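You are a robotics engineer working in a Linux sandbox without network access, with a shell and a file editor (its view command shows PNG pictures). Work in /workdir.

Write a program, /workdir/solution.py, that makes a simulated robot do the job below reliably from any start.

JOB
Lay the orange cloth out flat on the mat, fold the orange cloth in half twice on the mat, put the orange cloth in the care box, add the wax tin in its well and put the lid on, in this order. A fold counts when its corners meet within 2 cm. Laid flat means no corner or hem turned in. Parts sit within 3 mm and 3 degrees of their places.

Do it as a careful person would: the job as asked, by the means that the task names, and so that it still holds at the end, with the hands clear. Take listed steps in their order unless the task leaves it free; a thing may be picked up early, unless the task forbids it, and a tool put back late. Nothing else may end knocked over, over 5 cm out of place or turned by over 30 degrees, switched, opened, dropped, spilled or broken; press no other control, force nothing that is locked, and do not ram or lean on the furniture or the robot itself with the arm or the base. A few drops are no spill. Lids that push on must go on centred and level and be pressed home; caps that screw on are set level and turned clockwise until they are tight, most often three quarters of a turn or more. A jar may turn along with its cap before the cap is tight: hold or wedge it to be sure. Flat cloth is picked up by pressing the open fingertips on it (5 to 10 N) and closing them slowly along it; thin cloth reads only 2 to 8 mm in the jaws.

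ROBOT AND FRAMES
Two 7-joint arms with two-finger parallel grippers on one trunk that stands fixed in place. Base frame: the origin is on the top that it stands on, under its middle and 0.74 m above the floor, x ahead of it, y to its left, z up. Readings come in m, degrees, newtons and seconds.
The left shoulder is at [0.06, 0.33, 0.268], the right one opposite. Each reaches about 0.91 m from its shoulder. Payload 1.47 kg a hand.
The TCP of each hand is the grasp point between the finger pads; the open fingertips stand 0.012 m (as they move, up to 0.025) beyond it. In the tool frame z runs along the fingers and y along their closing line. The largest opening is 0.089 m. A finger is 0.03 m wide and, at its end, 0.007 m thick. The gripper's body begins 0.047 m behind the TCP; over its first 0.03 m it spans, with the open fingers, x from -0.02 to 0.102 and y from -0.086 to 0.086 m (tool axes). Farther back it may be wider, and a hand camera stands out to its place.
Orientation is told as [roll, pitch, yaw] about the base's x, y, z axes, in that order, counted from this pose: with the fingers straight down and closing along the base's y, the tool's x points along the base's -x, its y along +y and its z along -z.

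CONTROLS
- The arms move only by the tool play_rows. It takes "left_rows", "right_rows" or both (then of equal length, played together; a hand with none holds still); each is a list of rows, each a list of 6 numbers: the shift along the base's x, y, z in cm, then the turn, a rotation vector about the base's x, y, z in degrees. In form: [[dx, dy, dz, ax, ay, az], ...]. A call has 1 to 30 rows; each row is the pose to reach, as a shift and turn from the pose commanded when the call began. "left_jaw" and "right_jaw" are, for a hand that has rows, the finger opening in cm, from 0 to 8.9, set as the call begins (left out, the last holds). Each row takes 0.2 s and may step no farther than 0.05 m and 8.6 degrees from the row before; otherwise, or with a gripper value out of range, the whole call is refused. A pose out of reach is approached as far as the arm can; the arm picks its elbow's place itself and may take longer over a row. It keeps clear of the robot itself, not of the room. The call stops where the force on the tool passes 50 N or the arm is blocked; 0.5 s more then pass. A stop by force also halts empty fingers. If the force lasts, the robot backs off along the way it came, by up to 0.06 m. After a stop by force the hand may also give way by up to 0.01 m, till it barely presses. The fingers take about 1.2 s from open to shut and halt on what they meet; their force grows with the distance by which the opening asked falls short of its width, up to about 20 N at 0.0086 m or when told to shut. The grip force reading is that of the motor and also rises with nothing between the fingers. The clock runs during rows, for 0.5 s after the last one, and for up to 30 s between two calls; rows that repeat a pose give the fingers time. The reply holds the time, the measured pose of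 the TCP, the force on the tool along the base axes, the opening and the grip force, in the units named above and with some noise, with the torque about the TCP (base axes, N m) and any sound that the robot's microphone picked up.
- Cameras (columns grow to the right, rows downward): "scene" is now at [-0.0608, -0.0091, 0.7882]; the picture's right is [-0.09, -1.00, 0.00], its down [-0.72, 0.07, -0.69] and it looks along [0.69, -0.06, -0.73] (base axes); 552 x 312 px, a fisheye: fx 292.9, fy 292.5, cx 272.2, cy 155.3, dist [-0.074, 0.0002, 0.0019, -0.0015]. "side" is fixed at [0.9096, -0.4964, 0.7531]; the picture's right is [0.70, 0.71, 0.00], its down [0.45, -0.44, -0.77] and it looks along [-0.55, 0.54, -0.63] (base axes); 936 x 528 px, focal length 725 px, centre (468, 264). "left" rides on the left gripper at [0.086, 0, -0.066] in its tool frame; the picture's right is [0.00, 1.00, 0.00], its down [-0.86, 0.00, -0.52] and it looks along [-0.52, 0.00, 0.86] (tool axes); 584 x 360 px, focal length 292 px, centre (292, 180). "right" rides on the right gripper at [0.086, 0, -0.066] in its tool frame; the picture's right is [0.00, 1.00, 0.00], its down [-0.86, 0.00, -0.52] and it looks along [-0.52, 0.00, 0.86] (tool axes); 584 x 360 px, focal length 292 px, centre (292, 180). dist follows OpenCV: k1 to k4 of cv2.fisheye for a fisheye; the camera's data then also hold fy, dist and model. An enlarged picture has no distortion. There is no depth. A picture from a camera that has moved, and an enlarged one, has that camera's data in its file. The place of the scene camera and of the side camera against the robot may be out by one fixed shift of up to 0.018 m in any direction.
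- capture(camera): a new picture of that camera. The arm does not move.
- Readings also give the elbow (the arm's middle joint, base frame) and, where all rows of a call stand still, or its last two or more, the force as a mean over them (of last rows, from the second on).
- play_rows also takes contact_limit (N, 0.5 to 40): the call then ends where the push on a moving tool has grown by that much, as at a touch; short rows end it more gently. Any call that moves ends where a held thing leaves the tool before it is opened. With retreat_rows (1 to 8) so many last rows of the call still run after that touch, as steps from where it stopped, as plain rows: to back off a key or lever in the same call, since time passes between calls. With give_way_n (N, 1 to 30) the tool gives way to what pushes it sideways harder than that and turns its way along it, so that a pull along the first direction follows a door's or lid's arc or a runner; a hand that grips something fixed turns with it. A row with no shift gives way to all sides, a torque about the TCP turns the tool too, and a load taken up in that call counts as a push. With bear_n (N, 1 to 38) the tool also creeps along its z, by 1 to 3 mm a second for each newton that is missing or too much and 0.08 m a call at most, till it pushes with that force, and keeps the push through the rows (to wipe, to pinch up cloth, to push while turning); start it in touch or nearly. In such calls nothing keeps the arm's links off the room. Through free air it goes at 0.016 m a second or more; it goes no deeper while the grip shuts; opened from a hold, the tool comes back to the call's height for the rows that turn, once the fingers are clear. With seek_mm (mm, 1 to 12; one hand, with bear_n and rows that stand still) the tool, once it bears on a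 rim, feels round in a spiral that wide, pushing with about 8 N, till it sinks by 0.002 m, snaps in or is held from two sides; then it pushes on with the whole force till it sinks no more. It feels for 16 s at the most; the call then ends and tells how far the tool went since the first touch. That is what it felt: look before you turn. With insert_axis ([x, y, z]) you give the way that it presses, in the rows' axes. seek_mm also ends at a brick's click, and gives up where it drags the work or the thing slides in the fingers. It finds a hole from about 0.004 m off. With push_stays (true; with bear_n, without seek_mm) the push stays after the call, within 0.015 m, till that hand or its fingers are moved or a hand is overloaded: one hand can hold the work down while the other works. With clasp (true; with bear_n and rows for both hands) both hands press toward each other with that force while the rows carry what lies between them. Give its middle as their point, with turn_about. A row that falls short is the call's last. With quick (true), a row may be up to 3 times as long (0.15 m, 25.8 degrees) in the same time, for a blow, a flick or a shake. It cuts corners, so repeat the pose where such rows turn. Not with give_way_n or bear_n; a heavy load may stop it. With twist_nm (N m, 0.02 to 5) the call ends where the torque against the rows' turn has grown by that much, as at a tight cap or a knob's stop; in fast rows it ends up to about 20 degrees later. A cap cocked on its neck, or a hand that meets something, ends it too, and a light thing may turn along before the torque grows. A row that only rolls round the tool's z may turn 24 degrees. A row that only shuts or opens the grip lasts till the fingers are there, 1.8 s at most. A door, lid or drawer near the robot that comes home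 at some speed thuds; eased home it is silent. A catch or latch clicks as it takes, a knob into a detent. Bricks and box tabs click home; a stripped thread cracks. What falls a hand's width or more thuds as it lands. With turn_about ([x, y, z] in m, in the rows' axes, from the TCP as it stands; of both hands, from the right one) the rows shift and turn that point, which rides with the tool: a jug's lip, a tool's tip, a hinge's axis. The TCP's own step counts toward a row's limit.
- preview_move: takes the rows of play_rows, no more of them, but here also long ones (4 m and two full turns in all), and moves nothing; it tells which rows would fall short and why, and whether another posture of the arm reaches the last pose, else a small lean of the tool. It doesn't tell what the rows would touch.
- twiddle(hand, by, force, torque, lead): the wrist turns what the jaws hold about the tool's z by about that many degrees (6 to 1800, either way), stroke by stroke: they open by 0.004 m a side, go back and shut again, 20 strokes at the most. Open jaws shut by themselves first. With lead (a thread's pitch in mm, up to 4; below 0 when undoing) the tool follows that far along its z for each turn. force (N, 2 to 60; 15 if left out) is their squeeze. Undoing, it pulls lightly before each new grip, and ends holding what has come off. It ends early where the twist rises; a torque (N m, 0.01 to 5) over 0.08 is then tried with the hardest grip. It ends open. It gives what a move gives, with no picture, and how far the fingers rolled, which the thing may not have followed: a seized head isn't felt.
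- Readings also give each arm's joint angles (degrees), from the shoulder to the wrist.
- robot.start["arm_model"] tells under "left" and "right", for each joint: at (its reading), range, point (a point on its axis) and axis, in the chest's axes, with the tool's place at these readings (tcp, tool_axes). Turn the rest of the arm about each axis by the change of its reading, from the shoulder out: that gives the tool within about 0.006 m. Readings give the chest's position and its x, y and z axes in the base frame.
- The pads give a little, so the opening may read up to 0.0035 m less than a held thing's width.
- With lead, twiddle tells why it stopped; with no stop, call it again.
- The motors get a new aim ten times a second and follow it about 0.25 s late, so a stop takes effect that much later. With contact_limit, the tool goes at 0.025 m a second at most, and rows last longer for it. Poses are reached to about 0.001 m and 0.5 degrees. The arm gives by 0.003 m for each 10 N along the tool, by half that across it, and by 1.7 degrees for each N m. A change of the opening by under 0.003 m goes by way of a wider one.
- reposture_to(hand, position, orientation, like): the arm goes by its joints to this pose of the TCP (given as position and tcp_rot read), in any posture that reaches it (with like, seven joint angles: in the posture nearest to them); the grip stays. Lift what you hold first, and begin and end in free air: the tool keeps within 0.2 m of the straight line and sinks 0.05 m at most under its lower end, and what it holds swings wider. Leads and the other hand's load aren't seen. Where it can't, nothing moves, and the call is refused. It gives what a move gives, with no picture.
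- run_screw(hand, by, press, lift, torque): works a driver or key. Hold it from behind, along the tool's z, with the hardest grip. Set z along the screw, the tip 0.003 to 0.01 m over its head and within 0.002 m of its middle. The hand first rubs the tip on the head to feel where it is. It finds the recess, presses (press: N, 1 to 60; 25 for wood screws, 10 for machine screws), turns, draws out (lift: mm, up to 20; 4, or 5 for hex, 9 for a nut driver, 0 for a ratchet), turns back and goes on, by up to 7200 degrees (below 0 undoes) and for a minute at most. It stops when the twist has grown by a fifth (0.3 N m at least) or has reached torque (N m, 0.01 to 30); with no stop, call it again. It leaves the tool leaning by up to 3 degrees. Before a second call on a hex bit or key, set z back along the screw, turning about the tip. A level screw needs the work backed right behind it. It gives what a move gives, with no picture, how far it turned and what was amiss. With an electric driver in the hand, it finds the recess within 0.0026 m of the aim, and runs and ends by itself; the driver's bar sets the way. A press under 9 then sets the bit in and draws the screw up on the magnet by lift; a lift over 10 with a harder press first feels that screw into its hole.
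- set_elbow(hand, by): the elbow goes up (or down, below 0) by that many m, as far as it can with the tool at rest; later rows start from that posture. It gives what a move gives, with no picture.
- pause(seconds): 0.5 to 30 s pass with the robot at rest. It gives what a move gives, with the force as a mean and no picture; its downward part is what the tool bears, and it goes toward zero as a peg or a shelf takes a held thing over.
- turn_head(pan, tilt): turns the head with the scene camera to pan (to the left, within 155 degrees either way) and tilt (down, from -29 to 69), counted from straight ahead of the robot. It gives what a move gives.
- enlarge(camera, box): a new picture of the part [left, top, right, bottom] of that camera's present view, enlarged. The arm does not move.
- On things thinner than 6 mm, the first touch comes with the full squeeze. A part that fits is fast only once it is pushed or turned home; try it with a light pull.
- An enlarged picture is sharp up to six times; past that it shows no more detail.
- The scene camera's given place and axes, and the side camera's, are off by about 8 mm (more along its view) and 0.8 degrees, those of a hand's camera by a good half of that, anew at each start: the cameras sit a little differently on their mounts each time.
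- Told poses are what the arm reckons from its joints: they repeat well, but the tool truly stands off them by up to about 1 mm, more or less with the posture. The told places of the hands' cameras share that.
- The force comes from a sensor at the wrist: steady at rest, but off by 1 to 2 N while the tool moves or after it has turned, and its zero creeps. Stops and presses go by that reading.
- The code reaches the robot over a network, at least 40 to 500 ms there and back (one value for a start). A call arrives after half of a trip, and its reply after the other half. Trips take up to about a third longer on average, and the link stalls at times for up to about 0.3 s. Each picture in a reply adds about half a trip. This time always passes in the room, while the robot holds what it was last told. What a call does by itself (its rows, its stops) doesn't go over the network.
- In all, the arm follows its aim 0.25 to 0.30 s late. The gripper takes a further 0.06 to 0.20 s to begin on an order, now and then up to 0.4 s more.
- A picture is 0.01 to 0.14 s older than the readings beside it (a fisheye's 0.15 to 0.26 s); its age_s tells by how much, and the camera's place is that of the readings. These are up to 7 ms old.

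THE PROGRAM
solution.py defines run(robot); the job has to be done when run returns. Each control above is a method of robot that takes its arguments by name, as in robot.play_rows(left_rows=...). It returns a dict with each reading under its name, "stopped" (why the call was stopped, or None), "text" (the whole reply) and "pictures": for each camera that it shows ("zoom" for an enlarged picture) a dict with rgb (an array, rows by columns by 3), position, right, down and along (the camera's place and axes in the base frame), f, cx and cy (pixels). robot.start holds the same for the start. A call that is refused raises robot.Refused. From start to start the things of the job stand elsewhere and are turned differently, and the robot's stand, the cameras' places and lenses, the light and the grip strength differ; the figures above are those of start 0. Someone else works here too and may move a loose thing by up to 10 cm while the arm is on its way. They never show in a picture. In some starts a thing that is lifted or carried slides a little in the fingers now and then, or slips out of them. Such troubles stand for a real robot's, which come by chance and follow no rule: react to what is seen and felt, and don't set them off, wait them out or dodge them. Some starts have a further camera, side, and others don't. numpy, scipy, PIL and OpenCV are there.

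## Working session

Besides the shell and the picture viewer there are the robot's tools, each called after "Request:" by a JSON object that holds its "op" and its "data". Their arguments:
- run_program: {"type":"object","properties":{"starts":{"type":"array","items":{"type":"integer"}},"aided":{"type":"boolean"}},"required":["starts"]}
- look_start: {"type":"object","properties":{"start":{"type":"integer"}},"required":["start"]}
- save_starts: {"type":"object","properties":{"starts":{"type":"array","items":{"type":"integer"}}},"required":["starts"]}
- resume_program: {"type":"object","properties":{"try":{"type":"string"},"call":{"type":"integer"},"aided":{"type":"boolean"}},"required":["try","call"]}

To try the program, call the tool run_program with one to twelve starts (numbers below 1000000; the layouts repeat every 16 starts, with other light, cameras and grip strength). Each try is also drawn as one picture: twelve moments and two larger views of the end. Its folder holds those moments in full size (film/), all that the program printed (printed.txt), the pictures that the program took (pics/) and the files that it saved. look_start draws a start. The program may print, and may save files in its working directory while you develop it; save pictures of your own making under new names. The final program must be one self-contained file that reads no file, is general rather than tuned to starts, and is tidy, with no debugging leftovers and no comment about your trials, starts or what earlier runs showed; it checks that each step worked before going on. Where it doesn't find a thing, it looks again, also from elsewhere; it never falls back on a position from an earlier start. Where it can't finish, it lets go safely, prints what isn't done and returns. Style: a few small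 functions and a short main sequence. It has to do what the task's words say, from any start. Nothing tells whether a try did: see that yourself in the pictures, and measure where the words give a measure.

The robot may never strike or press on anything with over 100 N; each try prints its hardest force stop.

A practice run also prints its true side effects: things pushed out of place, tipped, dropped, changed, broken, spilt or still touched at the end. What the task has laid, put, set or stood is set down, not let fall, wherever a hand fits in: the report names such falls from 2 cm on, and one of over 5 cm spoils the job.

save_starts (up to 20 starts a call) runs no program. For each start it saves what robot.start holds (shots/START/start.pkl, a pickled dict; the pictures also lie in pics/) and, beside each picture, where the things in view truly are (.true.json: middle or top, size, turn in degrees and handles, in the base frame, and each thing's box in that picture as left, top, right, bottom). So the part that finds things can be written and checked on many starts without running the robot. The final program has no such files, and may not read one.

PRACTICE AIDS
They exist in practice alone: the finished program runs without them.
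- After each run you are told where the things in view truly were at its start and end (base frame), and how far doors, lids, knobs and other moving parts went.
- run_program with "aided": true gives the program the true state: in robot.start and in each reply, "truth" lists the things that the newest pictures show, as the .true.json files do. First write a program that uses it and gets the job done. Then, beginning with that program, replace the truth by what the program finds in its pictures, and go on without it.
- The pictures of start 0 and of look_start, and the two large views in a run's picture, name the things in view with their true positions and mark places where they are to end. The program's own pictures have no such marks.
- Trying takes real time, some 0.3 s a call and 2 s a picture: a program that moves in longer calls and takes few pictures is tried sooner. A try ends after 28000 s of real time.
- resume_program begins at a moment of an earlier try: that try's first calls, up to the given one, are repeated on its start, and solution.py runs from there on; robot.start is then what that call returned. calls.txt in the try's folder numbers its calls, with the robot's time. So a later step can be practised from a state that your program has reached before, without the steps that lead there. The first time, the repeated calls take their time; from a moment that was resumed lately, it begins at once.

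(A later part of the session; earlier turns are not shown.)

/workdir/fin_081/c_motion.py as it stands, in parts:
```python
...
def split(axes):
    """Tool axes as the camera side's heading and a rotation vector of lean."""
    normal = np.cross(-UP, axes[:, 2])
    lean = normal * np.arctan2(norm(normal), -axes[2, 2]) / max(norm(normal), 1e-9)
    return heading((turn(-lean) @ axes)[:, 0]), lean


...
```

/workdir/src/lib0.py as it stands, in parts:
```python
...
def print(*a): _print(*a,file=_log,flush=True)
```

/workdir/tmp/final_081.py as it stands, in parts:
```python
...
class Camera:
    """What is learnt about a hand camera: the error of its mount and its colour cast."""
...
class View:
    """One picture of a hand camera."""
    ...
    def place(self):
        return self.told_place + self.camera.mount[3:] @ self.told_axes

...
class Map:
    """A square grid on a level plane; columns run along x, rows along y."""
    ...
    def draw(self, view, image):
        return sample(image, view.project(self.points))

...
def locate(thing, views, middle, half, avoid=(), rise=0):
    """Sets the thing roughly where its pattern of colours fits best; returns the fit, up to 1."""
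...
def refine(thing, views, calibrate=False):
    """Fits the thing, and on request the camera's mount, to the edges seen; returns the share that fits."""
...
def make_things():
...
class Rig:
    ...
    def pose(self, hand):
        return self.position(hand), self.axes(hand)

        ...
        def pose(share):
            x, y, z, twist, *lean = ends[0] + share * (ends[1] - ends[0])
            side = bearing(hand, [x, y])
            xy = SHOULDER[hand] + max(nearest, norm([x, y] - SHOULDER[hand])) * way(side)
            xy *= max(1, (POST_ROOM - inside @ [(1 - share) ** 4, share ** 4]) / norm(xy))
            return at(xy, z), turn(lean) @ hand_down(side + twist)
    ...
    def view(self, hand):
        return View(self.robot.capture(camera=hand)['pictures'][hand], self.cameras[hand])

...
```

Request:
{"op": "run_program", "data": {"starts": [64,65,66,67,68,69,70,71,72,73,74,75], "aided": false}}

```text
start 64: the program ran to its end; ended at 1161 s after 470 calls; force stops 0; side effects: none; picture: runs/081_start64/film.png
truly, at the start (base frame, m): orange cloth middle [0.223, -0.203, 0.02], its own corners [[0.155, -0.285, 0.001], [0.232, -0.215, 0.001], [0.22, -0.117, 0.001], [0.168, -0.154, 0.034]], 22% lying open; mat top [0.403, 0.064, 0.003], turned 45.0 degrees; care box top [0.681, 0.245, 0.005], turned 45.0 degrees; wax tin middle [0.056, -0.077, 0.016], turned 25.0 degrees; box lid middle [0.394, 0.484, 0.02], turned -58.0 degrees; oil flask middle [0.57, 0.312, 0.018], turned 45.0 degrees; care box middle [0.66, 0.266, 0.028], turned 45.0 degrees
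truly, at the end (base frame, m): orange cloth middle [0.679, 0.241, 0.009], its own corners [[0.779, 0.246, 0.006], [0.779, 0.238, 0.01], [0.776, 0.231, 0.015], [0.771, 0.241, 0.02]], 27% lying open; mat top [0.403, 0.064, 0.003], turned 45.0 degrees; care box top [0.681, 0.245, 0.005], turned 45.0 degrees; wax tin middle [0.056, -0.077, 0.016], turned 25.0 degrees; box lid middle [0.394, 0.484, 0.02], turned -58.0 degrees; oil flask middle [0.57, 0.312, 0.018], turned 45.0 degrees
Beginning the step again, because the wax tin was not caught.
Beginning the step again, because the wax tin was not caught.
Beginning the step again, because the wax tin was not caught.
Beginning the step again, because the wax tin was not caught.
Beginning the step again, because the wax tin was not caught.
Beginning the step again, because the wax tin was not caught.
Beginning the step again, because the wax tin was not caught.
Stopped, because the wax tin was not caught. Not done: wax tin in its well; lid on.

start 65: the program ran to its end; ended at 598 s after 292 calls; force stops 1, the hardest at 50 N; side effects: none; picture: runs/081_start65/film.png
truly, at the start (base frame, m): orange cloth middle [0.193, -0.182, 0.018], its own corners [[0.171, -0.296, 0.004], [0.229, -0.208, 0.002], [0.15, -0.085, 0.001], [0.113, -0.187, 0.023]], 25% lying open; mat top [0.403, 0.064, 0.003], turned 45.0 degrees; care box top [0.681, 0.245, 0.005], turned 45.0 degrees; wax tin middle [0.107, -0.023, 0.016], turned 157.0 degrees; box lid middle [0.485, 0.556, 0.02], turned -18.0 degrees; oil flask middle [0.57, 0.312, 0.018], turned 45.0 degrees
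truly, at the end (base frame, m): orange cloth middle [0.684, 0.237, 0.01], its own corners [[0.782, 0.225, 0.009], [0.779, 0.229, 0.007], [0.783, 0.239, 0.006], [0.777, 0.233, 0.011]], 27% lying open; mat top [0.403, 0.064, 0.003], turned 45.0 degrees; care box top [0.681, 0.245, 0.005], turned 45.0 degrees; wax tin middle [0.641, 0.381, 0.021], turned 144.0 degrees; box lid middle [0.661, 0.265, 0.07], turned 45.0 degrees; oil flask middle [0.568, 0.31, 0.018], turned 45.0 degrees
Beginning the step again, because the wax tin did not stay in the hand.
Beginning the step again, because the wax tin did not stay in the hand.

start 66: the program ran to its end; ended at 1288 s after 566 calls; force stops 0; side effects: none; picture: runs/081_start66/film.png
truly, at the start (base frame, m): orange cloth middle [0.18, -0.14, 0.021], its own corners [[0.123, -0.242, 0.001], [0.181, -0.156, 0.001], [0.136, -0.042, 0.001], [0.274, -0.172, 0.001]], 27% lying open; mat top [0.403, 0.064, 0.003], turned 45.0 degrees; care box top [0.681, 0.245, 0.005], turned 45.0 degrees; wax tin middle [0.237, 0.33, 0.016], turned 64.0 degrees; box lid middle [0.488, 0.581, 0.02], turned 144.0 degrees; oil flask middle [0.57, 0.312, 0.018], turned 45.0 degrees; care box middle [0.66, 0.266, 0.028], turned 45.0 degrees
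truly, at the end (base frame, m): orange cloth middle [0.68, 0.238, 0.01], its own corners [[0.778, 0.229, 0.015], [0.777, 0.233, 0.006], [0.778, 0.243, 0.006], [0.771, 0.239, 0.027]], 26% lying open; mat top [0.403, 0.064, 0.003], turned 45.0 degrees; care box top [0.681, 0.245, 0.005], turned 45.0 degrees; wax tin middle [0.639, 0.383, 0.021], turned 23.0 degrees; box lid middle [0.661, 0.266, 0.07], turned 45.0 degrees; oil flask middle [0.568, 0.31, 0.018], turned 45.0 degrees
Beginning the step again, because the corners of the folded cloth do not meet.
Beginning the step again, because the lid was not caught.

start 67: the program ran to its end; ended at 925 s after 417 calls; force stops 0; side effects: none; picture: runs/081_start67/film.png
truly, at the start (base frame, m): orange cloth middle [0.226, -0.206, 0.02], its own corners [[0.228, -0.321, 0.001], [0.264, -0.239, 0.001], [0.175, -0.099, 0.001], [0.162, -0.204, 0.034]], 23% lying open; mat top [0.403, 0.064, 0.003], turned 45.0 degrees; care box top [0.681, 0.245, 0.005], turned 45.0 degrees; wax tin middle [0.102, -0.055, 0.016], turned -109.0 degrees; box lid middle [0.399, 0.476, 0.02], turned 73.0 degrees; oil flask middle [0.57, 0.312, 0.018], turned 45.0 degrees; care box middle [0.66, 0.266, 0.028], turned 45.0 degrees
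truly, at the end (base frame, m): orange cloth middle [0.691, 0.251, 0.01], its own corners [[0.79, 0.249, 0.013], [0.785, 0.253, 0.022], [0.786, 0.257, 0.022], [0.766, 0.255, 0.007]], 26% lying open; mat top [0.403, 0.064, 0.003], turned 45.0 degrees; care box top [0.681, 0.245, 0.005], turned 45.0 degrees; wax tin middle [0.641, 0.381, 0.021], turned -143.0 degrees; box lid middle [0.661, 0.266, 0.07], turned 45.0 degrees; oil flask middle [0.569, 0.311, 0.018], turned 45.0 degrees
Beginning the step again, because a fold did not come out neatly.

start 68: the program ran to its end; ended at 3756 s after 1513 calls; force stops 6, the hardest at 50 N; side effects: none; picture: runs/081_start68/film.png
truly, at the start (base frame, m): orange cloth middle [0.379, -0.179, 0.02], its own corners [[0.411, -0.291, 0.001], [0.414, -0.195, 0.004], [0.278, -0.149, 0.001], [0.458, -0.134, 0.001]], 28% lying open; mat top [0.29, 0.18, 0.003], turned 90.0 degrees; care box top [0.359, 0.505, 0.005], turned 90.0 degrees; wax tin middle [0.108, -0.1, 0.016], turned 55.0 degrees; box lid middle [-0.012, 0.545, 0.02], turned 16.0 degrees; care box middle [0.329, 0.505, 0.028], turned 90.0 degrees; oil flask middle [0.233, 0.474, 0.018], turned 90.0 degrees
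truly, at the end (base frame, m): orange cloth middle [0.363, 0.502, 0.009], its own corners [[0.425, 0.577, 0.006], [0.427, 0.571, 0.012], [0.437, 0.568, 0.014], [0.429, 0.571, 0.007]], 26% lying open; mat top [0.29, 0.18, 0.003], turned 90.0 degrees; care box top [0.359, 0.505, 0.005], turned 90.0 degrees; wax tin middle [0.053, -0.109, 0.016], turned 62.0 degrees; box lid middle [-0.012, 0.545, 0.02], turned 16.0 degrees; care box middle [0.329, 0.505, 0.028], turned 90.0 degrees; oil flask middle [0.233, 0.474, 0.018], turned 90.0 degrees
Beginning the step again, because the cloth does not lie neatly in the box.
Beginning the step again, because not every layer of the cloth was caught.
Beginning the step again, because the cloth does not lie neatly in the box.
Beginning the step again, because the cloth does not lie neatly in the box.
Beginning the step again, because the wax tin was not caught.
Beginning the step again, because the wax tin was not caught.
Beginning the step again, because the wax tin was not caught.
Beginning the step again, because the wax tin was not caught.
Beginning the step again, because the wax tin was not caught.
Beginning the step again, because the wax tin was not caught.
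Beginning the step again, because the wax tin was not caught.
Stopped, because the wax tin was not caught. Not done: wax tin in its well; lid on.

start 69: the program ran to its end; ended at 601 s after 302 calls; force stops 0; side effects: none; picture: runs/081_start69/film.png
truly, at the start (base frame, m): orange cloth middle [0.236, -0.235, 0.024], its own corners [[0.205, -0.338, 0.001], [0.241, -0.246, 0.006], [0.192, -0.133, 0.001], [0.259, -0.289, 0.027]], 19% lying open; mat top [0.403, 0.064, 0.003], turned 45.0 degrees; care box top [0.681, 0.245, 0.005], turned 45.0 degrees; wax tin middle [0.091, -0.183, 0.016], turned 107.0 degrees; box lid middle [0.493, 0.57, 0.02], turned -161.0 degrees; oil flask middle [0.57, 0.312, 0.018], turned 45.0 degrees; care box middle [0.66, 0.266, 0.028], turned 45.0 degrees
truly, at the end (base frame, m): orange cloth middle [0.694, 0.251, 0.009], its own corners [[0.787, 0.255, 0.022], [0.794, 0.257, 0.009], [0.795, 0.244, 0.008], [0.786, 0.252, 0.02]], 27% lying open; mat top [0.403, 0.064, 0.003], turned 45.0 degrees; care box top [0.682, 0.246, 0.005], turned 45.0 degrees; wax tin middle [0.642, 0.383, 0.021], turned 87.0 degrees; box lid middle [0.661, 0.265, 0.07], turned 45.0 degrees; oil flask middle [0.568, 0.311, 0.018], turned 45.0 degrees
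Beginning the step again, because the lid does not sit on the box.

start 70: the program ran to its end; ended at 866 s after 381 calls; force stops 2, the hardest at 50 N; side effects: none; picture: runs/081_start70/film.png
truly, at the start (base frame, m): orange cloth middle [0.228, -0.233, 0.019], its own corners [[0.193, -0.342, 0.003], [0.236, -0.241, 0.001], [0.18, -0.147, 0.001], [0.177, -0.265, 0.046]], 23% lying open; mat top [0.403, 0.064, 0.003], turned 45.0 degrees; care box top [0.681, 0.245, 0.005], turned 45.0 degrees; wax tin middle [0.246, 0.36, 0.016], turned -136.0 degrees; box lid middle [0.442, 0.51, 0.02], turned -124.0 degrees; oil flask middle [0.57, 0.312, 0.018], turned 45.0 degrees
truly, at the end (base frame, m): orange cloth middle [0.553, -0.012, 0.014], its own corners [[0.437, -0.163, 0.02], [0.566, 0.009, 0.018], [0.599, 0.124, 0.044], [0.538, 0.041, 0.004]], 25% lying open; mat top [0.403, 0.064, 0.003], turned 45.0 degrees; care box top [0.657, 0.244, 0.005], turned 41.0 degrees; wax tin middle [0.246, 0.36, 0.016], turned -136.0 degrees; box lid middle [0.442, 0.51, 0.02], turned -124.0 degrees; oil flask middle [0.552, 0.318, 0.018], turned 42.0 degrees
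Beginning the step again, because something is in the way of the fingers.
Beginning the step again, because something is in the way of the fingers.
Beginning the step again, because something is in the way of the fingers.
Beginning the step again, because something is in the way of the fingers.
Beginning the step again, because something is in the way of the fingers.
Beginning the step again, because something is in the way of the fingers.
Beginning the step again, because something is in the way of the fingers.
Beginning the step again, because something is in the way of the fingers.
Beginning the step again, because something is in the way of the fingers.
Stopped, because something is in the way of the fingers. Not done: cloth laid flat, folded and packed; wax tin in its well; lid on.

start 71: the program ran to its end; ended at 582 s after 275 calls; force stops 0; side effects: none; picture: runs/081_start71/film.png
truly, at the start (base frame, m): orange cloth middle [0.209, -0.176, 0.02], its own corners [[0.148, -0.266, 0.006], [0.24, -0.213, 0.002], [0.208, -0.081, 0.001], [0.164, -0.203, 0.064]], 23% lying open; mat top [0.403, 0.064, 0.003], turned 45.0 degrees; care box top [0.681, 0.245, 0.005], turned 45.0 degrees; wax tin middle [0.094, 0.063, 0.016], turned -118.0 degrees; box lid middle [0.473, 0.528, 0.02], turned -26.0 degrees; oil flask middle [0.57, 0.312, 0.018], turned 45.0 degrees; care box middle [0.66, 0.266, 0.028], turned 45.0 degrees
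truly, at the end (base frame, m): orange cloth middle [0.688, 0.25, 0.009], its own corners [[0.781, 0.26, 0.018], [0.785, 0.253, 0.009], [0.788, 0.249, 0.008], [0.784, 0.26, 0.006]], 27% lying open; mat top [0.403, 0.064, 0.003], turned 45.0 degrees; care box top [0.677, 0.241, 0.005], turned 47.0 degrees; wax tin middle [0.632, 0.375, 0.021], turned -80.0 degrees; box lid middle [0.657, 0.261, 0.07], turned 47.0 degrees; oil flask middle [0.562, 0.303, 0.018], turned 47.0 degrees
Beginning the step again, because the lid did not stay in the hand.
Beginning the step again, because the lid did not stay in the hand.

start 72: the program ran to its end; ended at 542 s after 227 calls; force stops 0; side effects: none; picture: runs/081_start72/film.png
truly, at the start (base frame, m): orange cloth middle [0.259, -0.222, 0.023], its own corners [[0.194, -0.311, 0.001], [0.282, -0.239, 0.002], [0.234, -0.137, 0.001], [0.287, -0.286, 0.032]], 20% lying open; mat top [0.403, 0.064, 0.003], turned 45.0 degrees; care box top [0.681, 0.245, 0.005], turned 45.0 degrees; wax tin middle [0.297, 0.349, 0.016], turned 73.0 degrees; box lid middle [0.469, 0.557, 0.02], turned -18.0 degrees; care box middle [0.66, 0.266, 0.028], turned 45.0 degrees; oil flask middle [0.57, 0.312, 0.018], turned 45.0 degrees
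truly, at the end (base frame, m): orange cloth middle [0.69, 0.251, 0.009], its own corners [[0.791, 0.248, 0.006], [0.788, 0.257, 0.006], [0.785, 0.255, 0.015], [0.786, 0.252, 0.014]], 26% lying open; mat top [0.403, 0.064, 0.003], turned 45.0 degrees; care box top [0.68, 0.243, 0.005], turned 46.0 degrees; wax tin middle [0.635, 0.38, 0.021], turned 30.0 degrees; box lid middle [0.658, 0.265, 0.07], turned 46.0 degrees; oil flask middle [0.566, 0.307, 0.018], turned 46.0 degrees

start 73: the program ran to its end; ended at 512 s after 253 calls; force stops 1, the hardest at 50 N; side effects: none; picture: runs/081_start73/film.png
truly, at the start (base frame, m): orange cloth middle [0.372, -0.189, 0.017], its own corners [[0.357, -0.3, 0.001], [0.364, -0.204, 0.001], [0.281, -0.125, 0.001], [0.492, -0.16, 0.001]], 33% lying open; mat top [0.29, 0.18, 0.003], turned 90.0 degrees; care box top [0.359, 0.505, 0.005], turned 90.0 degrees; wax tin middle [0.153, -0.107, 0.016], turned -87.0 degrees; box lid middle [0.009, 0.589, 0.02], turned 49.0 degrees; care box middle [0.329, 0.505, 0.028], turned 90.0 degrees; oil flask middle [0.233, 0.474, 0.018], turned 90.0 degrees
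truly, at the end (base frame, m): orange cloth middle [0.365, 0.518, 0.01], its own corners [[0.44, 0.584, 0.008], [0.434, 0.586, 0.009], [0.433, 0.584, 0.011], [0.43, 0.59, 0.006]], 27% lying open; mat top [0.29, 0.18, 0.003], turned 90.0 degrees; care box top [0.359, 0.505, 0.005], turned 90.0 degrees; wax tin middle [0.233, 0.571, 0.021], turned -46.0 degrees; box lid middle [0.33, 0.506, 0.07], turned 90.0 degrees; care box middle [0.329, 0.505, 0.028], turned 90.0 degrees; oil flask middle [0.234, 0.471, 0.018], turned 92.0 degrees

start 74: the program ran to its end; ended at 1621 s after 646 calls; force stops 6, the hardest at 50 N; side effects: none; picture: runs/081_start74/film.png
truly, at the start (base frame, m): orange cloth middle [0.314, -0.096, 0.02], its own corners [[0.33, -0.219, 0.001], [0.349, -0.124, 0.001], [0.231, -0.045, 0.001], [0.348, -0.014, 0.004]], 23% lying open; mat top [0.29, 0.18, 0.003], turned 90.0 degrees; care box top [0.359, 0.505, 0.005], turned 90.0 degrees; wax tin middle [0.139, -0.157, 0.016], turned -67.0 degrees; box lid middle [0.009, 0.579, 0.02], turned -139.0 degrees; care box middle [0.329, 0.505, 0.028], turned 90.0 degrees; oil flask middle [0.233, 0.474, 0.018], turned 90.0 degrees
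truly, at the end (base frame, m): orange cloth middle [0.361, 0.516, 0.009], its own corners [[0.423, 0.586, 0.022], [0.429, 0.587, 0.006], [0.435, 0.583, 0.008], [0.428, 0.586, 0.011]], 27% lying open; mat top [0.29, 0.18, 0.003], turned 90.0 degrees; care box top [0.359, 0.505, 0.005], turned 90.0 degrees; wax tin middle [0.235, 0.574, 0.021], turned -18.0 degrees; box lid middle [0.33, 0.505, 0.07], turned 90.0 degrees; care box middle [0.329, 0.505, 0.028], turned 90.0 degrees; oil flask middle [0.233, 0.471, 0.018], turned 90.0 degrees
Beginning the step again, because a fold did not come out neatly.
Beginning the step again, because the corners of the folded cloth do not meet.

start 75: the program ran to its end; ended at 2415 s after 1012 calls; force stops 8, the hardest at 50 N; side effects: none; picture: runs/081_start75/film.png
truly, at the start (base frame, m): orange cloth middle [0.333, -0.186, 0.026], its own corners [[0.374, -0.289, 0.002], [0.373, -0.183, 0.004], [0.231, -0.134, 0.001], [0.391, -0.199, 0.042]], 17% lying open; mat top [0.29, 0.18, 0.003], turned 90.0 degrees; care box top [0.359, 0.505, 0.005], turned 90.0 degrees; wax tin middle [0.112, -0.176, 0.016], turned -125.0 degrees; box lid middle [0.016, 0.607, 0.02], turned -122.0 degrees; care box middle [0.329, 0.505, 0.028], turned 90.0 degrees; oil flask middle [0.233, 0.474, 0.018], turned 90.0 degrees
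truly, at the end (base frame, m): orange cloth middle [0.361, 0.517, 0.01], its own corners [[0.426, 0.589, 0.016], [0.43, 0.586, 0.017], [0.434, 0.585, 0.009], [0.425, 0.587, 0.008]], 27% lying open; mat top [0.29, 0.18, 0.003], turned 90.0 degrees; care box top [0.359, 0.505, 0.005], turned 90.0 degrees; wax tin middle [0.261, 0.119, 0.026], turned 163.0 degrees; box lid middle [0.016, 0.607, 0.02], turned -122.0 degrees; care box middle [0.329, 0.505, 0.028], turned 90.0 degrees; oil flask middle [0.233, 0.474, 0.018], turned 90.0 degrees
Beginning the step again, because the cloth does not lie neatly in the box.
Beginning the step again, because the cloth does not lie folded twice.
Beginning the step again, because the wax tin has been moved.
Beginning the step again, because the wax tin was not found.
Beginning the step again, because the wax tin has been moved.
Beginning the step again, because the wax tin has been moved.
Beginning the step again, because the wax tin was not found.
Beginning the step again, because the wax tin has been moved.
Beginning the step again, because the wax tin was not found.
Stopped, because the wax tin was not found. Not done: wax tin in its well; lid on.
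```

```bash
cd /workdir; for d in runs/081_*; do echo $d $(stat -c %y $d/film.png | cut -c12-19) $(ls $d/pics/*.png | wc -l) $(tail -1 $d/calls.txt | cut -c1-60); done; ls runs/081_start64 runs/081_start64/pics | tail -30; tail -42 runs/081_start64/calls.txt | cut -c1-260; nproc
```

```text
runs/081_start64 00:00:00 70 470 1160.8 s set_elbow
runs/081_start65 00:00:00 45 292 597.6 s play_rows
runs/081_start66 00:00:00 63 566 1288.3 s play_rows
runs/081_start67 00:00:00 54 417 925.1 s play_rows
runs/081_start68 00:00:00 162 1513 3755.4 s set_elbow
runs/081_start69 00:00:00 41 302 601.3 s play_rows
runs/081_start70 00:00:00 66 381 865.6 s play_rows
runs/081_start71 00:00:00 40 275 581.8 s set_elbow
runs/081_start72 00:00:00 34 227 541.9 s play_rows
runs/081_start73 00:00:00 36 253 511.8 s set_elbow
runs/081_start74 00:00:00 73 646 1620.4 s set_elbow
runs/081_start75 00:00:00 158 1012 2415.0 s play_rows
463_right.json
463_right.png
467_right.json
467_right.png
469_right.json
469_right.png
476_left.json
476_left.png
480_right.json
480_right.png
484_right.json
484_right.png
486_right.json
486_right.png
494_left.json
494_left.png
498_right.json
498_right.png
502_right.json
502_right.png
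504_right.json
504_right.png
511_left.json
511_left.png
516_right.json
516_right.png
520_right.json
520_right.png
522_right.json
522_right.png
429 1076.1 s capture
430 1078.0 s play_rows
431 1078.5 s capture
432 1080.5 s play_rows
433 1082.2 s play_rows
434 1083.6 s play_rows
435 1089.0 s play_rows
436 1090.6 s set_elbow
437 1093.2 s play_rows
438 1093.7 s capture
439 1096.5 s play_rows
440 1102.3 s play_rows
441 1103.8 s set_elbow
442 1104.3 s capture
443 1105.2 s preview_move
444 1106.6 s play_rows
445 1109.3 s play_rows
446 1109.8 s capture
447 1111.7 s play_rows
448 1112.2 s capture
449 1115.0 s play_rows
450 1116.7 s play_rows
451 1118.1 s play_rows
452 1123.5 s play_rows
453 1125.1 s set_elbow
454 1128.4 s play_rows
455 1128.9 s capture
456 1132.3 s play_rows
457 1138.2 s play_rows
458 1139.8 s set_elbow
459 1140.3 s capture
460 1141.1 s preview_move
461 1142.5 s play_rows
462 1145.1 s play_rows
463 1145.5 s capture
464 1147.5 s play_rows
465 1147.9 s capture
466 1150.8 s play_rows
467 1152.4 s play_rows
468 1153.8 s play_rows
469 1159.2 s play_rows
470 1160.8 s set_elbow
2
```

View /workdir/runs/081_start70/film.png

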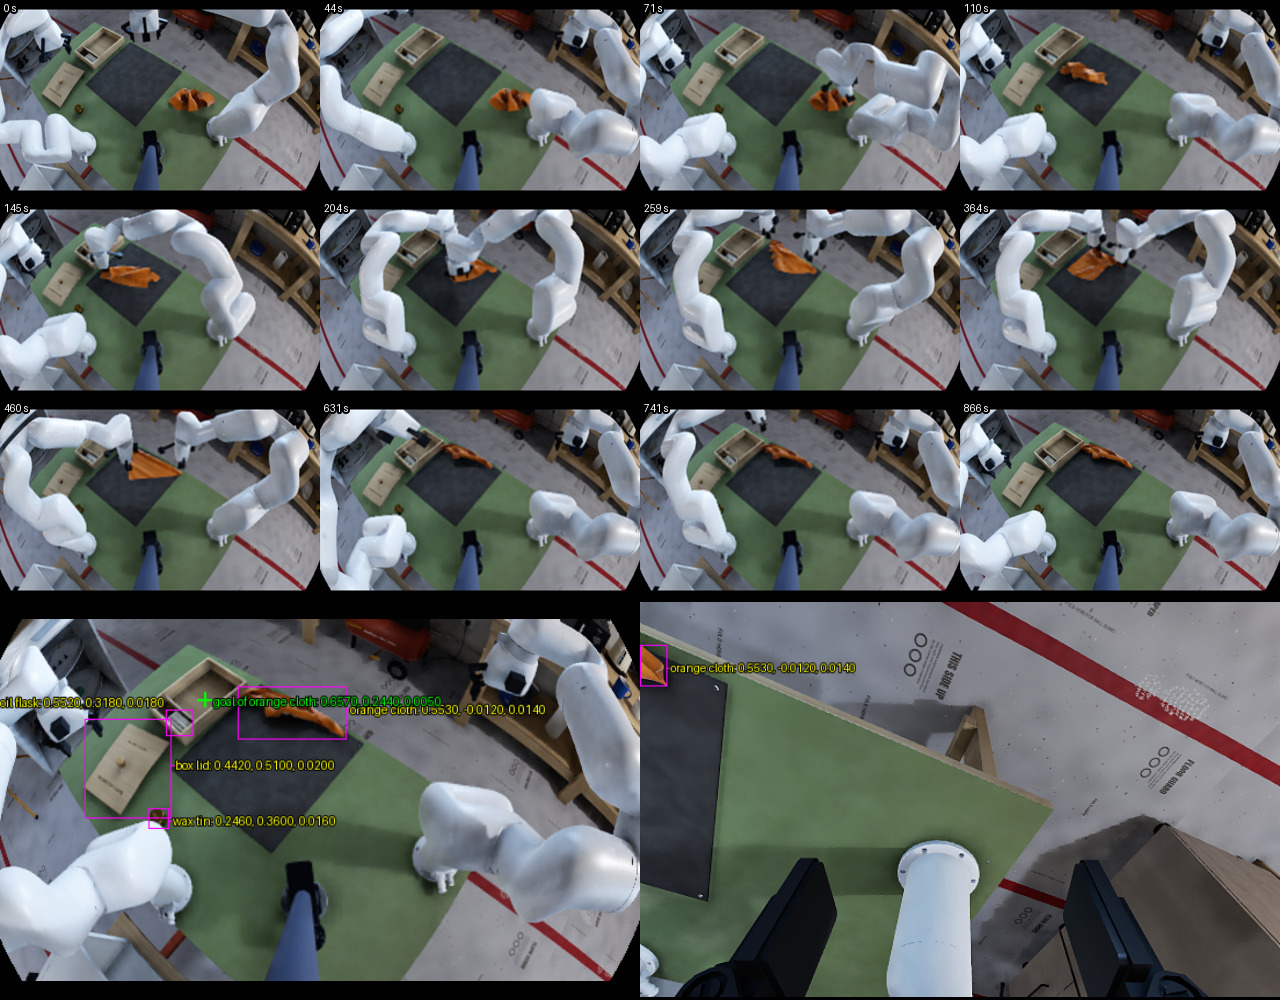

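```bash
cd /workdir && python3 - <<'E'
import cv2,glob,numpy as np
rows=[]
for s,n in ((64,3),(68,3)):
    f=sorted(glob.glob('runs/081_start%d/pics/*_right.png'%s),key=lambda p:int(p.split('/')[-1].split('_')[0]))[-n:]
    print(f); rows.append(np.hstack([cv2.imread(p) for p in f]))
f=sorted(glob.glob('runs/081_start75/pics/*.png'),key=lambda p:int(p.split('/')[-1].split('_')[0]))
print([p.split('/')[-1][:-4] for p in f[-100:]])
cv2.imwrite('tmp/m.png',np.vstack(rows))
E
grep -n -v play_rows runs/081_start75/calls.txt | sed -n '95,150p' | tr '\n' ';' | cut -c1-2500
```

```text
['runs/081_start64/pics/516_right.png', 'runs/081_start64/pics/520_right.png', 'runs/081_start64/pics/522_right.png']
['runs/081_start68/pics/1582_right.png', 'runs/081_start68/pics/1585_right.png', 'runs/081_start68/pics/1587_right.png']
['630_left', '645_left', '658_left', '673_left', '683_left', '697_left', '711_left', '722_left', '735_left', '750_left', '763_left', '777_left', '807_left', '808_zoom', '811_left', '828_left', '829_zoom', '831_left', '835_right', '838_right', '840_right', '855_left', '858_left', '863_left', '865_left', '868_left', '870_left', '873_left', '875_left', '878_right', '880_right', '883_left', '885_left', '887_left', '890_left', '894_right', '896_right', '898_right', '903_left', '907_right', '911_left', '914_left', '917_left', '920_left', '923_left', '928_left', '930_left', '933_left', '938_left', '940_left', '943_left', '945_left', '948_left', '950_left', '953_right', '956_right', '960_right', '964_left', '966_left', '969_left', '971_left', '973_left', '975_left', '980_left', '982_left', '985_left', '988_left', '991_left', '993_left', '996_left', '1001_left', '1003_left', '1006_left', '1008_left', '1011_left', '1013_left', '1016_right', '1019_right', '1022_left', '1024_left',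 '1026_left', '1028_left', '1032_right', '1034_right', '1037_right', '1042_left', '1045_right', '1049_left', '1052_left', '1055_left', '1057_left', '1061_right', '1063_right', '1066_left', '1068_left', '1070_left', '1072_left', '1075_left', '1077_left', '1080_left']
495:495 1247.6 s capture;497:497 1254.3 s set_elbow;498:498 1255.6 s set_elbow;510:510 1290.5 s set_elbow;511:511 1290.9 s capture;520:520 1319.2 s set_elbow;525:525 1336.4 s set_elbow;527:527 1340.4 s capture;529:529 1347.8 s set_elbow;542:542 1384.0 s capture;544:544 1390.8 s set_elbow;557:557 1427.3 s capture;559:559 1433.7 s set_elbow;568:568 1460.6 s capture;570:570 1467.2 s set_elbow;583:583 1499.7 s capture;596:596 1535.9 s capture;598:598 1543.2 s set_elbow;610:610 1581.3 s capture;620:620 1606.6 s capture;633:633 1646.4 s capture;635:635 1653.2 s set_elbow;647:647 1688.5 s capture;657:657 1713.0 s capture;670:670 1754.0 s capture;672:672 1760.8 s set_elbow;684:684 1798.1 s set_elbow;685:685 1798.5 s capture;694:694 1821.0 s set_elbow;696:696 1824.8 s set_elbow;697:697 1825.2 s capture;711:711 1864.8 s capture;740:740 1927.1 s capture;741:741 1927.7 s enlarge;743:743 1931.8 s set_elbow;744:744 1932.2 s capture;761:761 1966.1 s capture;762:762 1966.7 s enlarge;764:764 1968.5 s capture;767:767 1976.6 s set_elbow;768:768 1977.0 s capture;769:769 1977.8 s preview_move;771:771 1979.7 s capture;773:773 1982.1 s capture;784:784 2005.7 s set_elbow;786:786 2010.8 s set_elbow;787:787 2011.2 s capture;788:788 2012.0 s preview_move;790:790 2015.2 s capture;795:795 2023.5 s capture;797:797 2027.7 s capture;799:799 2036.3 s set_elbow;800:800 2036.7 s capture;802:802 2040.3 s capture;804:804 2045.0 s set_elbow;805:805 2045.4 s capture;
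```

View /workdir/tmp/m.png

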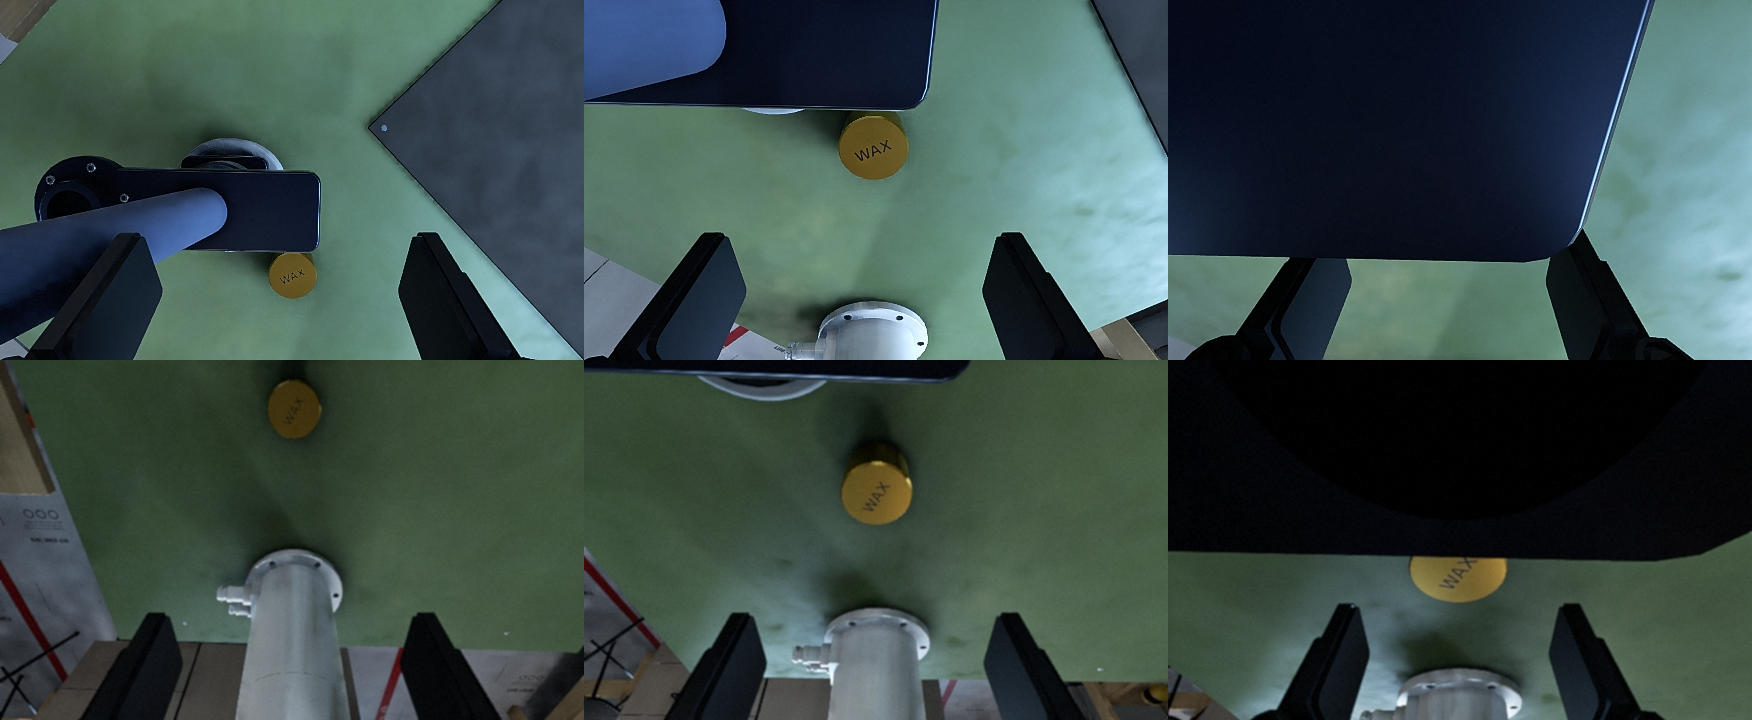

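```bash
cd /workdir && python3 - <<'E'
import cv2,glob,numpy as np
n='835_right 838_right 840_right 855_left 858_left 863_left 865_left 868_left 903_left'.split()
im=[cv2.imread('runs/081_start75/pics/%s.png'%k) for k in n]
cv2.imwrite('tmp/m.png',np.vstack([np.hstack(im[k:k+3]) for k in (0,3,6)]))
E
sed -n '766,792p' runs/081_start75/calls.txt | tr '\n' ';'; ls runs/081_start75 runs/081_start75/film; grep -n "side effects" -A3 runs/081_start75/printed.txt
```

```text
766 1975.1 s play_rows;767 1976.6 s set_elbow;768 1977.0 s capture;769 1977.8 s preview_move;770 1979.3 s play_rows;771 1979.7 s capture;772 1981.7 s play_rows;773 1982.1 s capture;774 1984.7 s play_rows;775 1986.7 s play_rows;776 1988.8 s play_rows;777 1990.0 s play_rows;778 1993.3 s play_rows;779 1994.5 s play_rows;780 1996.0 s play_rows;781 1997.9 s play_rows;782 1999.6 s play_rows;783 2004.4 s play_rows;784 2005.7 s set_elbow;785 2009.4 s play_rows;786 2010.8 s set_elbow;787 2011.2 s capture;788 2012.0 s preview_move;789 2014.7 s play_rows;790 2015.2 s capture;791 2016.9 s play_rows;792 2018.4 s play_rows;runs/081_start75:
calls.txt
film
film.png
pics
printed.txt
solution.py

runs/081_start75/film:
00_0s.png
01_51s.png
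02_100s.png
03_222s.png
04_354s.png
05_560s.png
06_768s.png
07_953s.png
08_1181s.png
09_1624s.png
10_2000s.png
11_2415s.png
```

View /workdir/tmp/m.png

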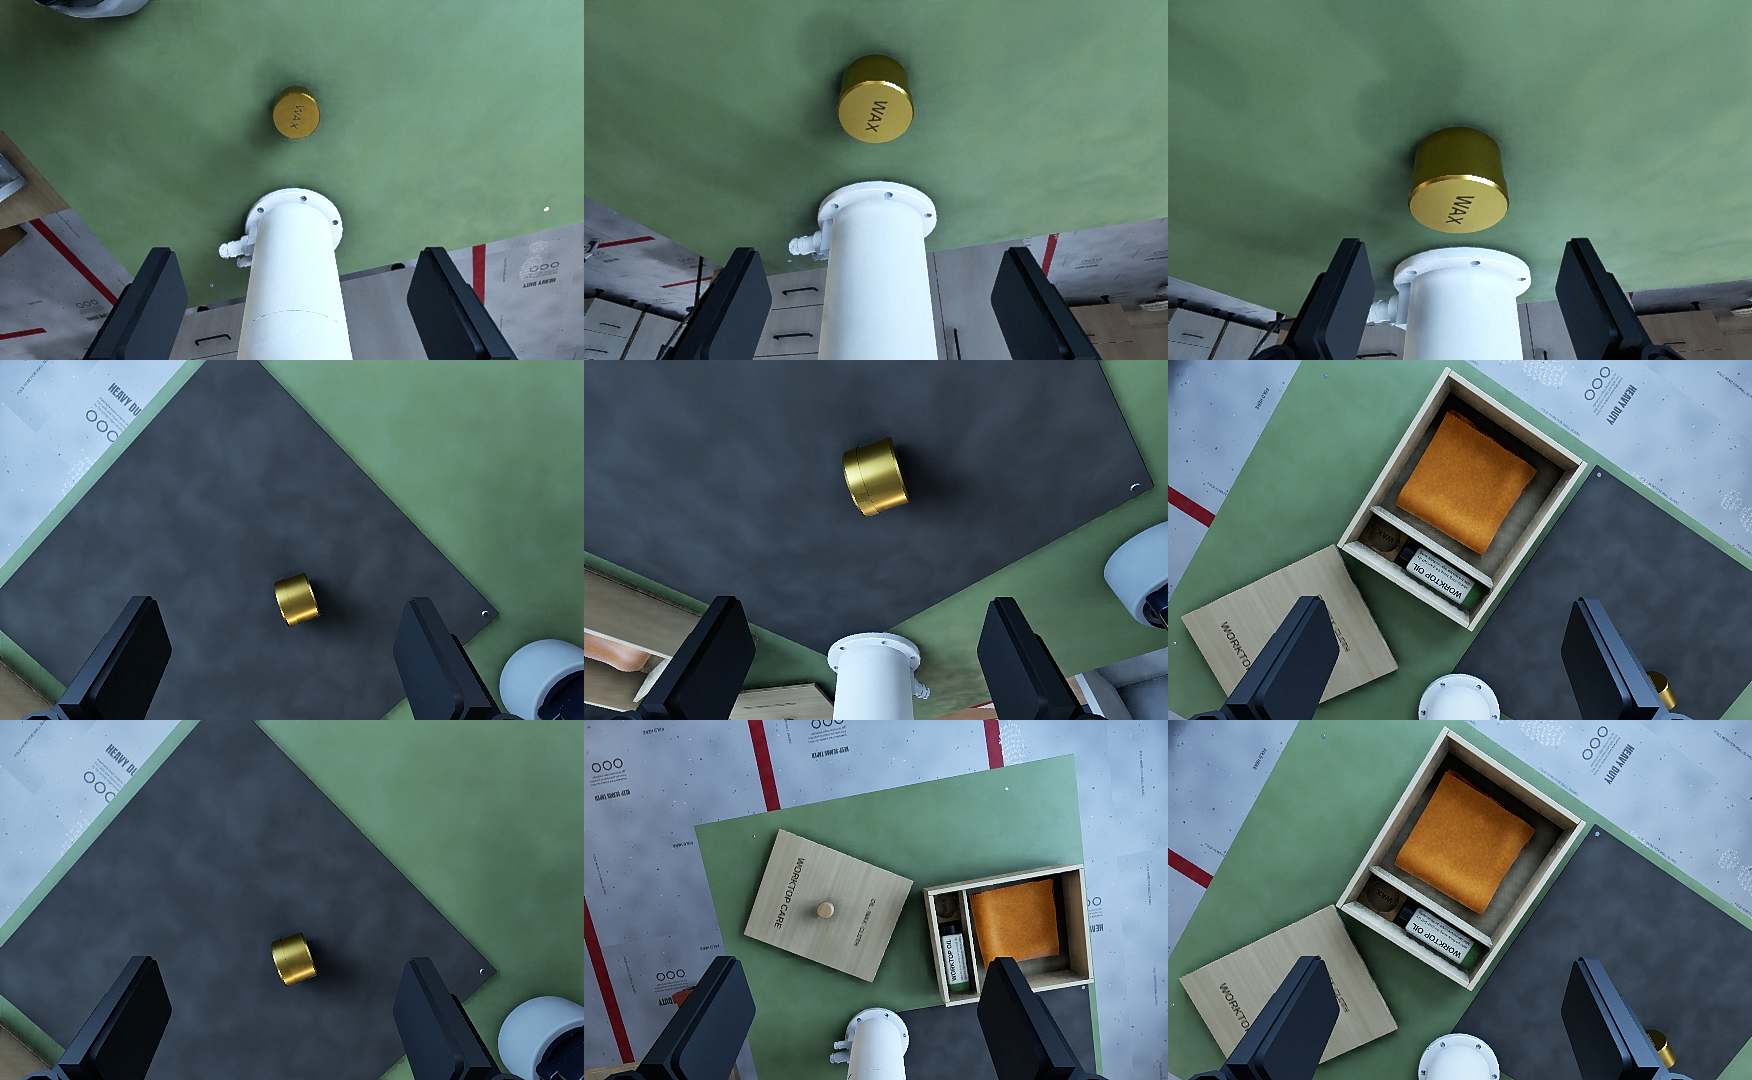

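```bash
cd /workdir && cat > tside.py <<'E'
import glob,json,cv2,numpy as np,re
exec(open('tmp/final_081.py').read())
def load(p,cam):
    j=json.load(open(p[:-4]+'.json')); j['rgb']=cv2.imread(p)[...,::-1].copy()
    if 'f' not in j: print(j.keys())
    return View(j,cam)
def blob(view,xy,z):
    grid=Map(xy,.06,.0005,z)
    mask=(grid.draw(view,view.tint[...,0]-view.tint[...,1])>.35).astype(np.uint8)
    cs=cv2.findContours(mask,cv2.RETR_EXTERNAL,cv2.CHAIN_APPROX_NONE)[0]
    if not cs: return None
    c=max(cs,key=cv2.contourArea); m,s,a=cv2.minAreaRect(c)
    return grid.xy(m).round(3),np.sort(np.array(s)*.5).round(1),round(cv2.contourArea(c)/max(s[0]*s[1],1),2),round(a)
for run,names,xy in (('081_start75','855_left 858_left 865_left 883_left 911_left',(.261,.119)),('081_start75','835_right 838_right',(.112,-.176)),('081_start64','516_right 520_right',(.056,-.077))):
    cam=Camera()
    for p in sorted(glob.glob('runs/%s/pics/0[01]*_%s.png'%(run,names.split()[0].split('_')[1])))[:5]: load(p,cam)
    for n in names.split():
        v=load('runs/%s/pics/%s.png'%(run,n),cam); t=make_things()[3]; t.pose[:2]=xy
        print(run,n,v.place().round(2),blob(v,xy,.028),'fit %.2f'%refine(t,[v]),'loc %.2f'%locate(t,[v],np.array(xy),.2),t.xy)
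E
python3 tside.py; ls runs/067_start59/pics | tail -60 | grep png | tr '\n' ' '; grep -E "true.*wax|true \{'centre" runs/067_start59/log.txt | tail -3 | cut -c1-200
python3 - <<'E'
import cv2,glob,numpy as np
ims=[]
for s in (68,75,67,66,74):
    for p in sorted(glob.glob('runs/081_start%d/pics/*_zoom.png'%s),key=lambda p:int(p.split('/')[-1].split('_')[0])):
        im=cv2.imread(p); h,w=im.shape[:2]; im=cv2.resize(im[:,(w-h)//2:(w+h)//2] if w>h else im,(330,330)); cv2.putText(im,'%d %s'%(s,p.split('/')[-1][:-9]),(5,22),0,.7,(0,255,255),2); ims.append(im)
while len(ims)%6: ims.append(0*ims[0])
cv2.imwrite('tmp/m.png',np.vstack([np.hstack(ims[k:k+6]) for k in range(0,len(ims),6)]))
E
```

```text
081_start75 855_left [0.33 0.06 0.3 ] (array([0.264, 0.121]), array([36.6, 46.1]), 0.91, 64) fit 0.52 loc 0.73 [0.266 0.119]
081_start75 858_left [0.33 0.05 0.2 ] (array([0.265, 0.123]), array([38.5, 50.1]), 0.91, 63) fit 0.35 loc 0.68 [0.271 0.119]
081_start75 865_left [0.33 0.06 0.3 ] (array([0.264, 0.121]), array([36.9, 46.3]), 0.91, 64) fit 0.48 loc 0.74 [0.266 0.119]
081_start75 883_left [0.36 0.56 0.3 ] None fit 0.00 loc 0.51 [ 0.081 -0.061]
081_start75 911_left [0.12 0.67 0.55] None fit 0.00 loc 0.51 [0.081 0.239]
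081_start75 835_right [ 0.14 -0.09  0.3 ] (array([ 0.114, -0.18 ]), array([47. , 50.9]), 0.78, 45) fit 1.00 loc 0.89 [ 0.112 -0.181]
081_start75 838_right [ 0.15 -0.08  0.17] (array([ 0.112, -0.177]), array([47.4, 61.6]), 0.77, 87) fit 0.80 loc 0.62 [ 0.112 -0.181]
081_start64 516_right [0.05 0.05 0.3 ] (array([ 0.053, -0.078]), array([46.5, 47.5]), 0.83, 90) fit 0.95 loc 0.93 [ 0.051 -0.077]
081_start64 520_right [0.05 0.01 0.21] (array([ 0.052, -0.073]), array([47.5, 50. ]), 0.8, 90) fit 0.92 loc 0.96 [ 0.051 -0.072]
448_left.png 451_left.png 454_left.png 457_left.png 460_left.png 463_right.png 465_right.png 469_left.png 471_left.png 473_left.png 475_left.png 479_right.png 481_right.png 483_right.png 490_left.png 493_right.png 497_left.png 499_left.png 502_left.png 504_left.png 507_left.png 516_left.png 519_left.png 523_left.png 529_left.png 532_left.png 535_left.png 536_zoom.png 543_left.png 550_left.png       true {'centre': [0.332, 0.505, 0.073], 'size': [0.211, 0.262, 0.039], 'yaw': 90.0, 'tilt': 1, 'foot_top_z': [0.05, 0.095]} in box [ 0.    -0.003] yaw 0.0
      true {'centre': [0.332, 0.504, 0.07], 'size': [0.211, 0.262, 0.039], 'yaw': 90.0, 'tilt': 0, 'foot_top_z': [0.05, 0.089]} in box [ 0.    -0.001] yaw 0.0
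      true {'centre': [0.332, 0.504, 0.07], 'size': [0.211, 0.262, 0.039], 'yaw': 90.0, 'tilt': 0, 'foot_top_z': [0.05, 0.089]} in box [ 0.    -0.001] yaw 0.0
```

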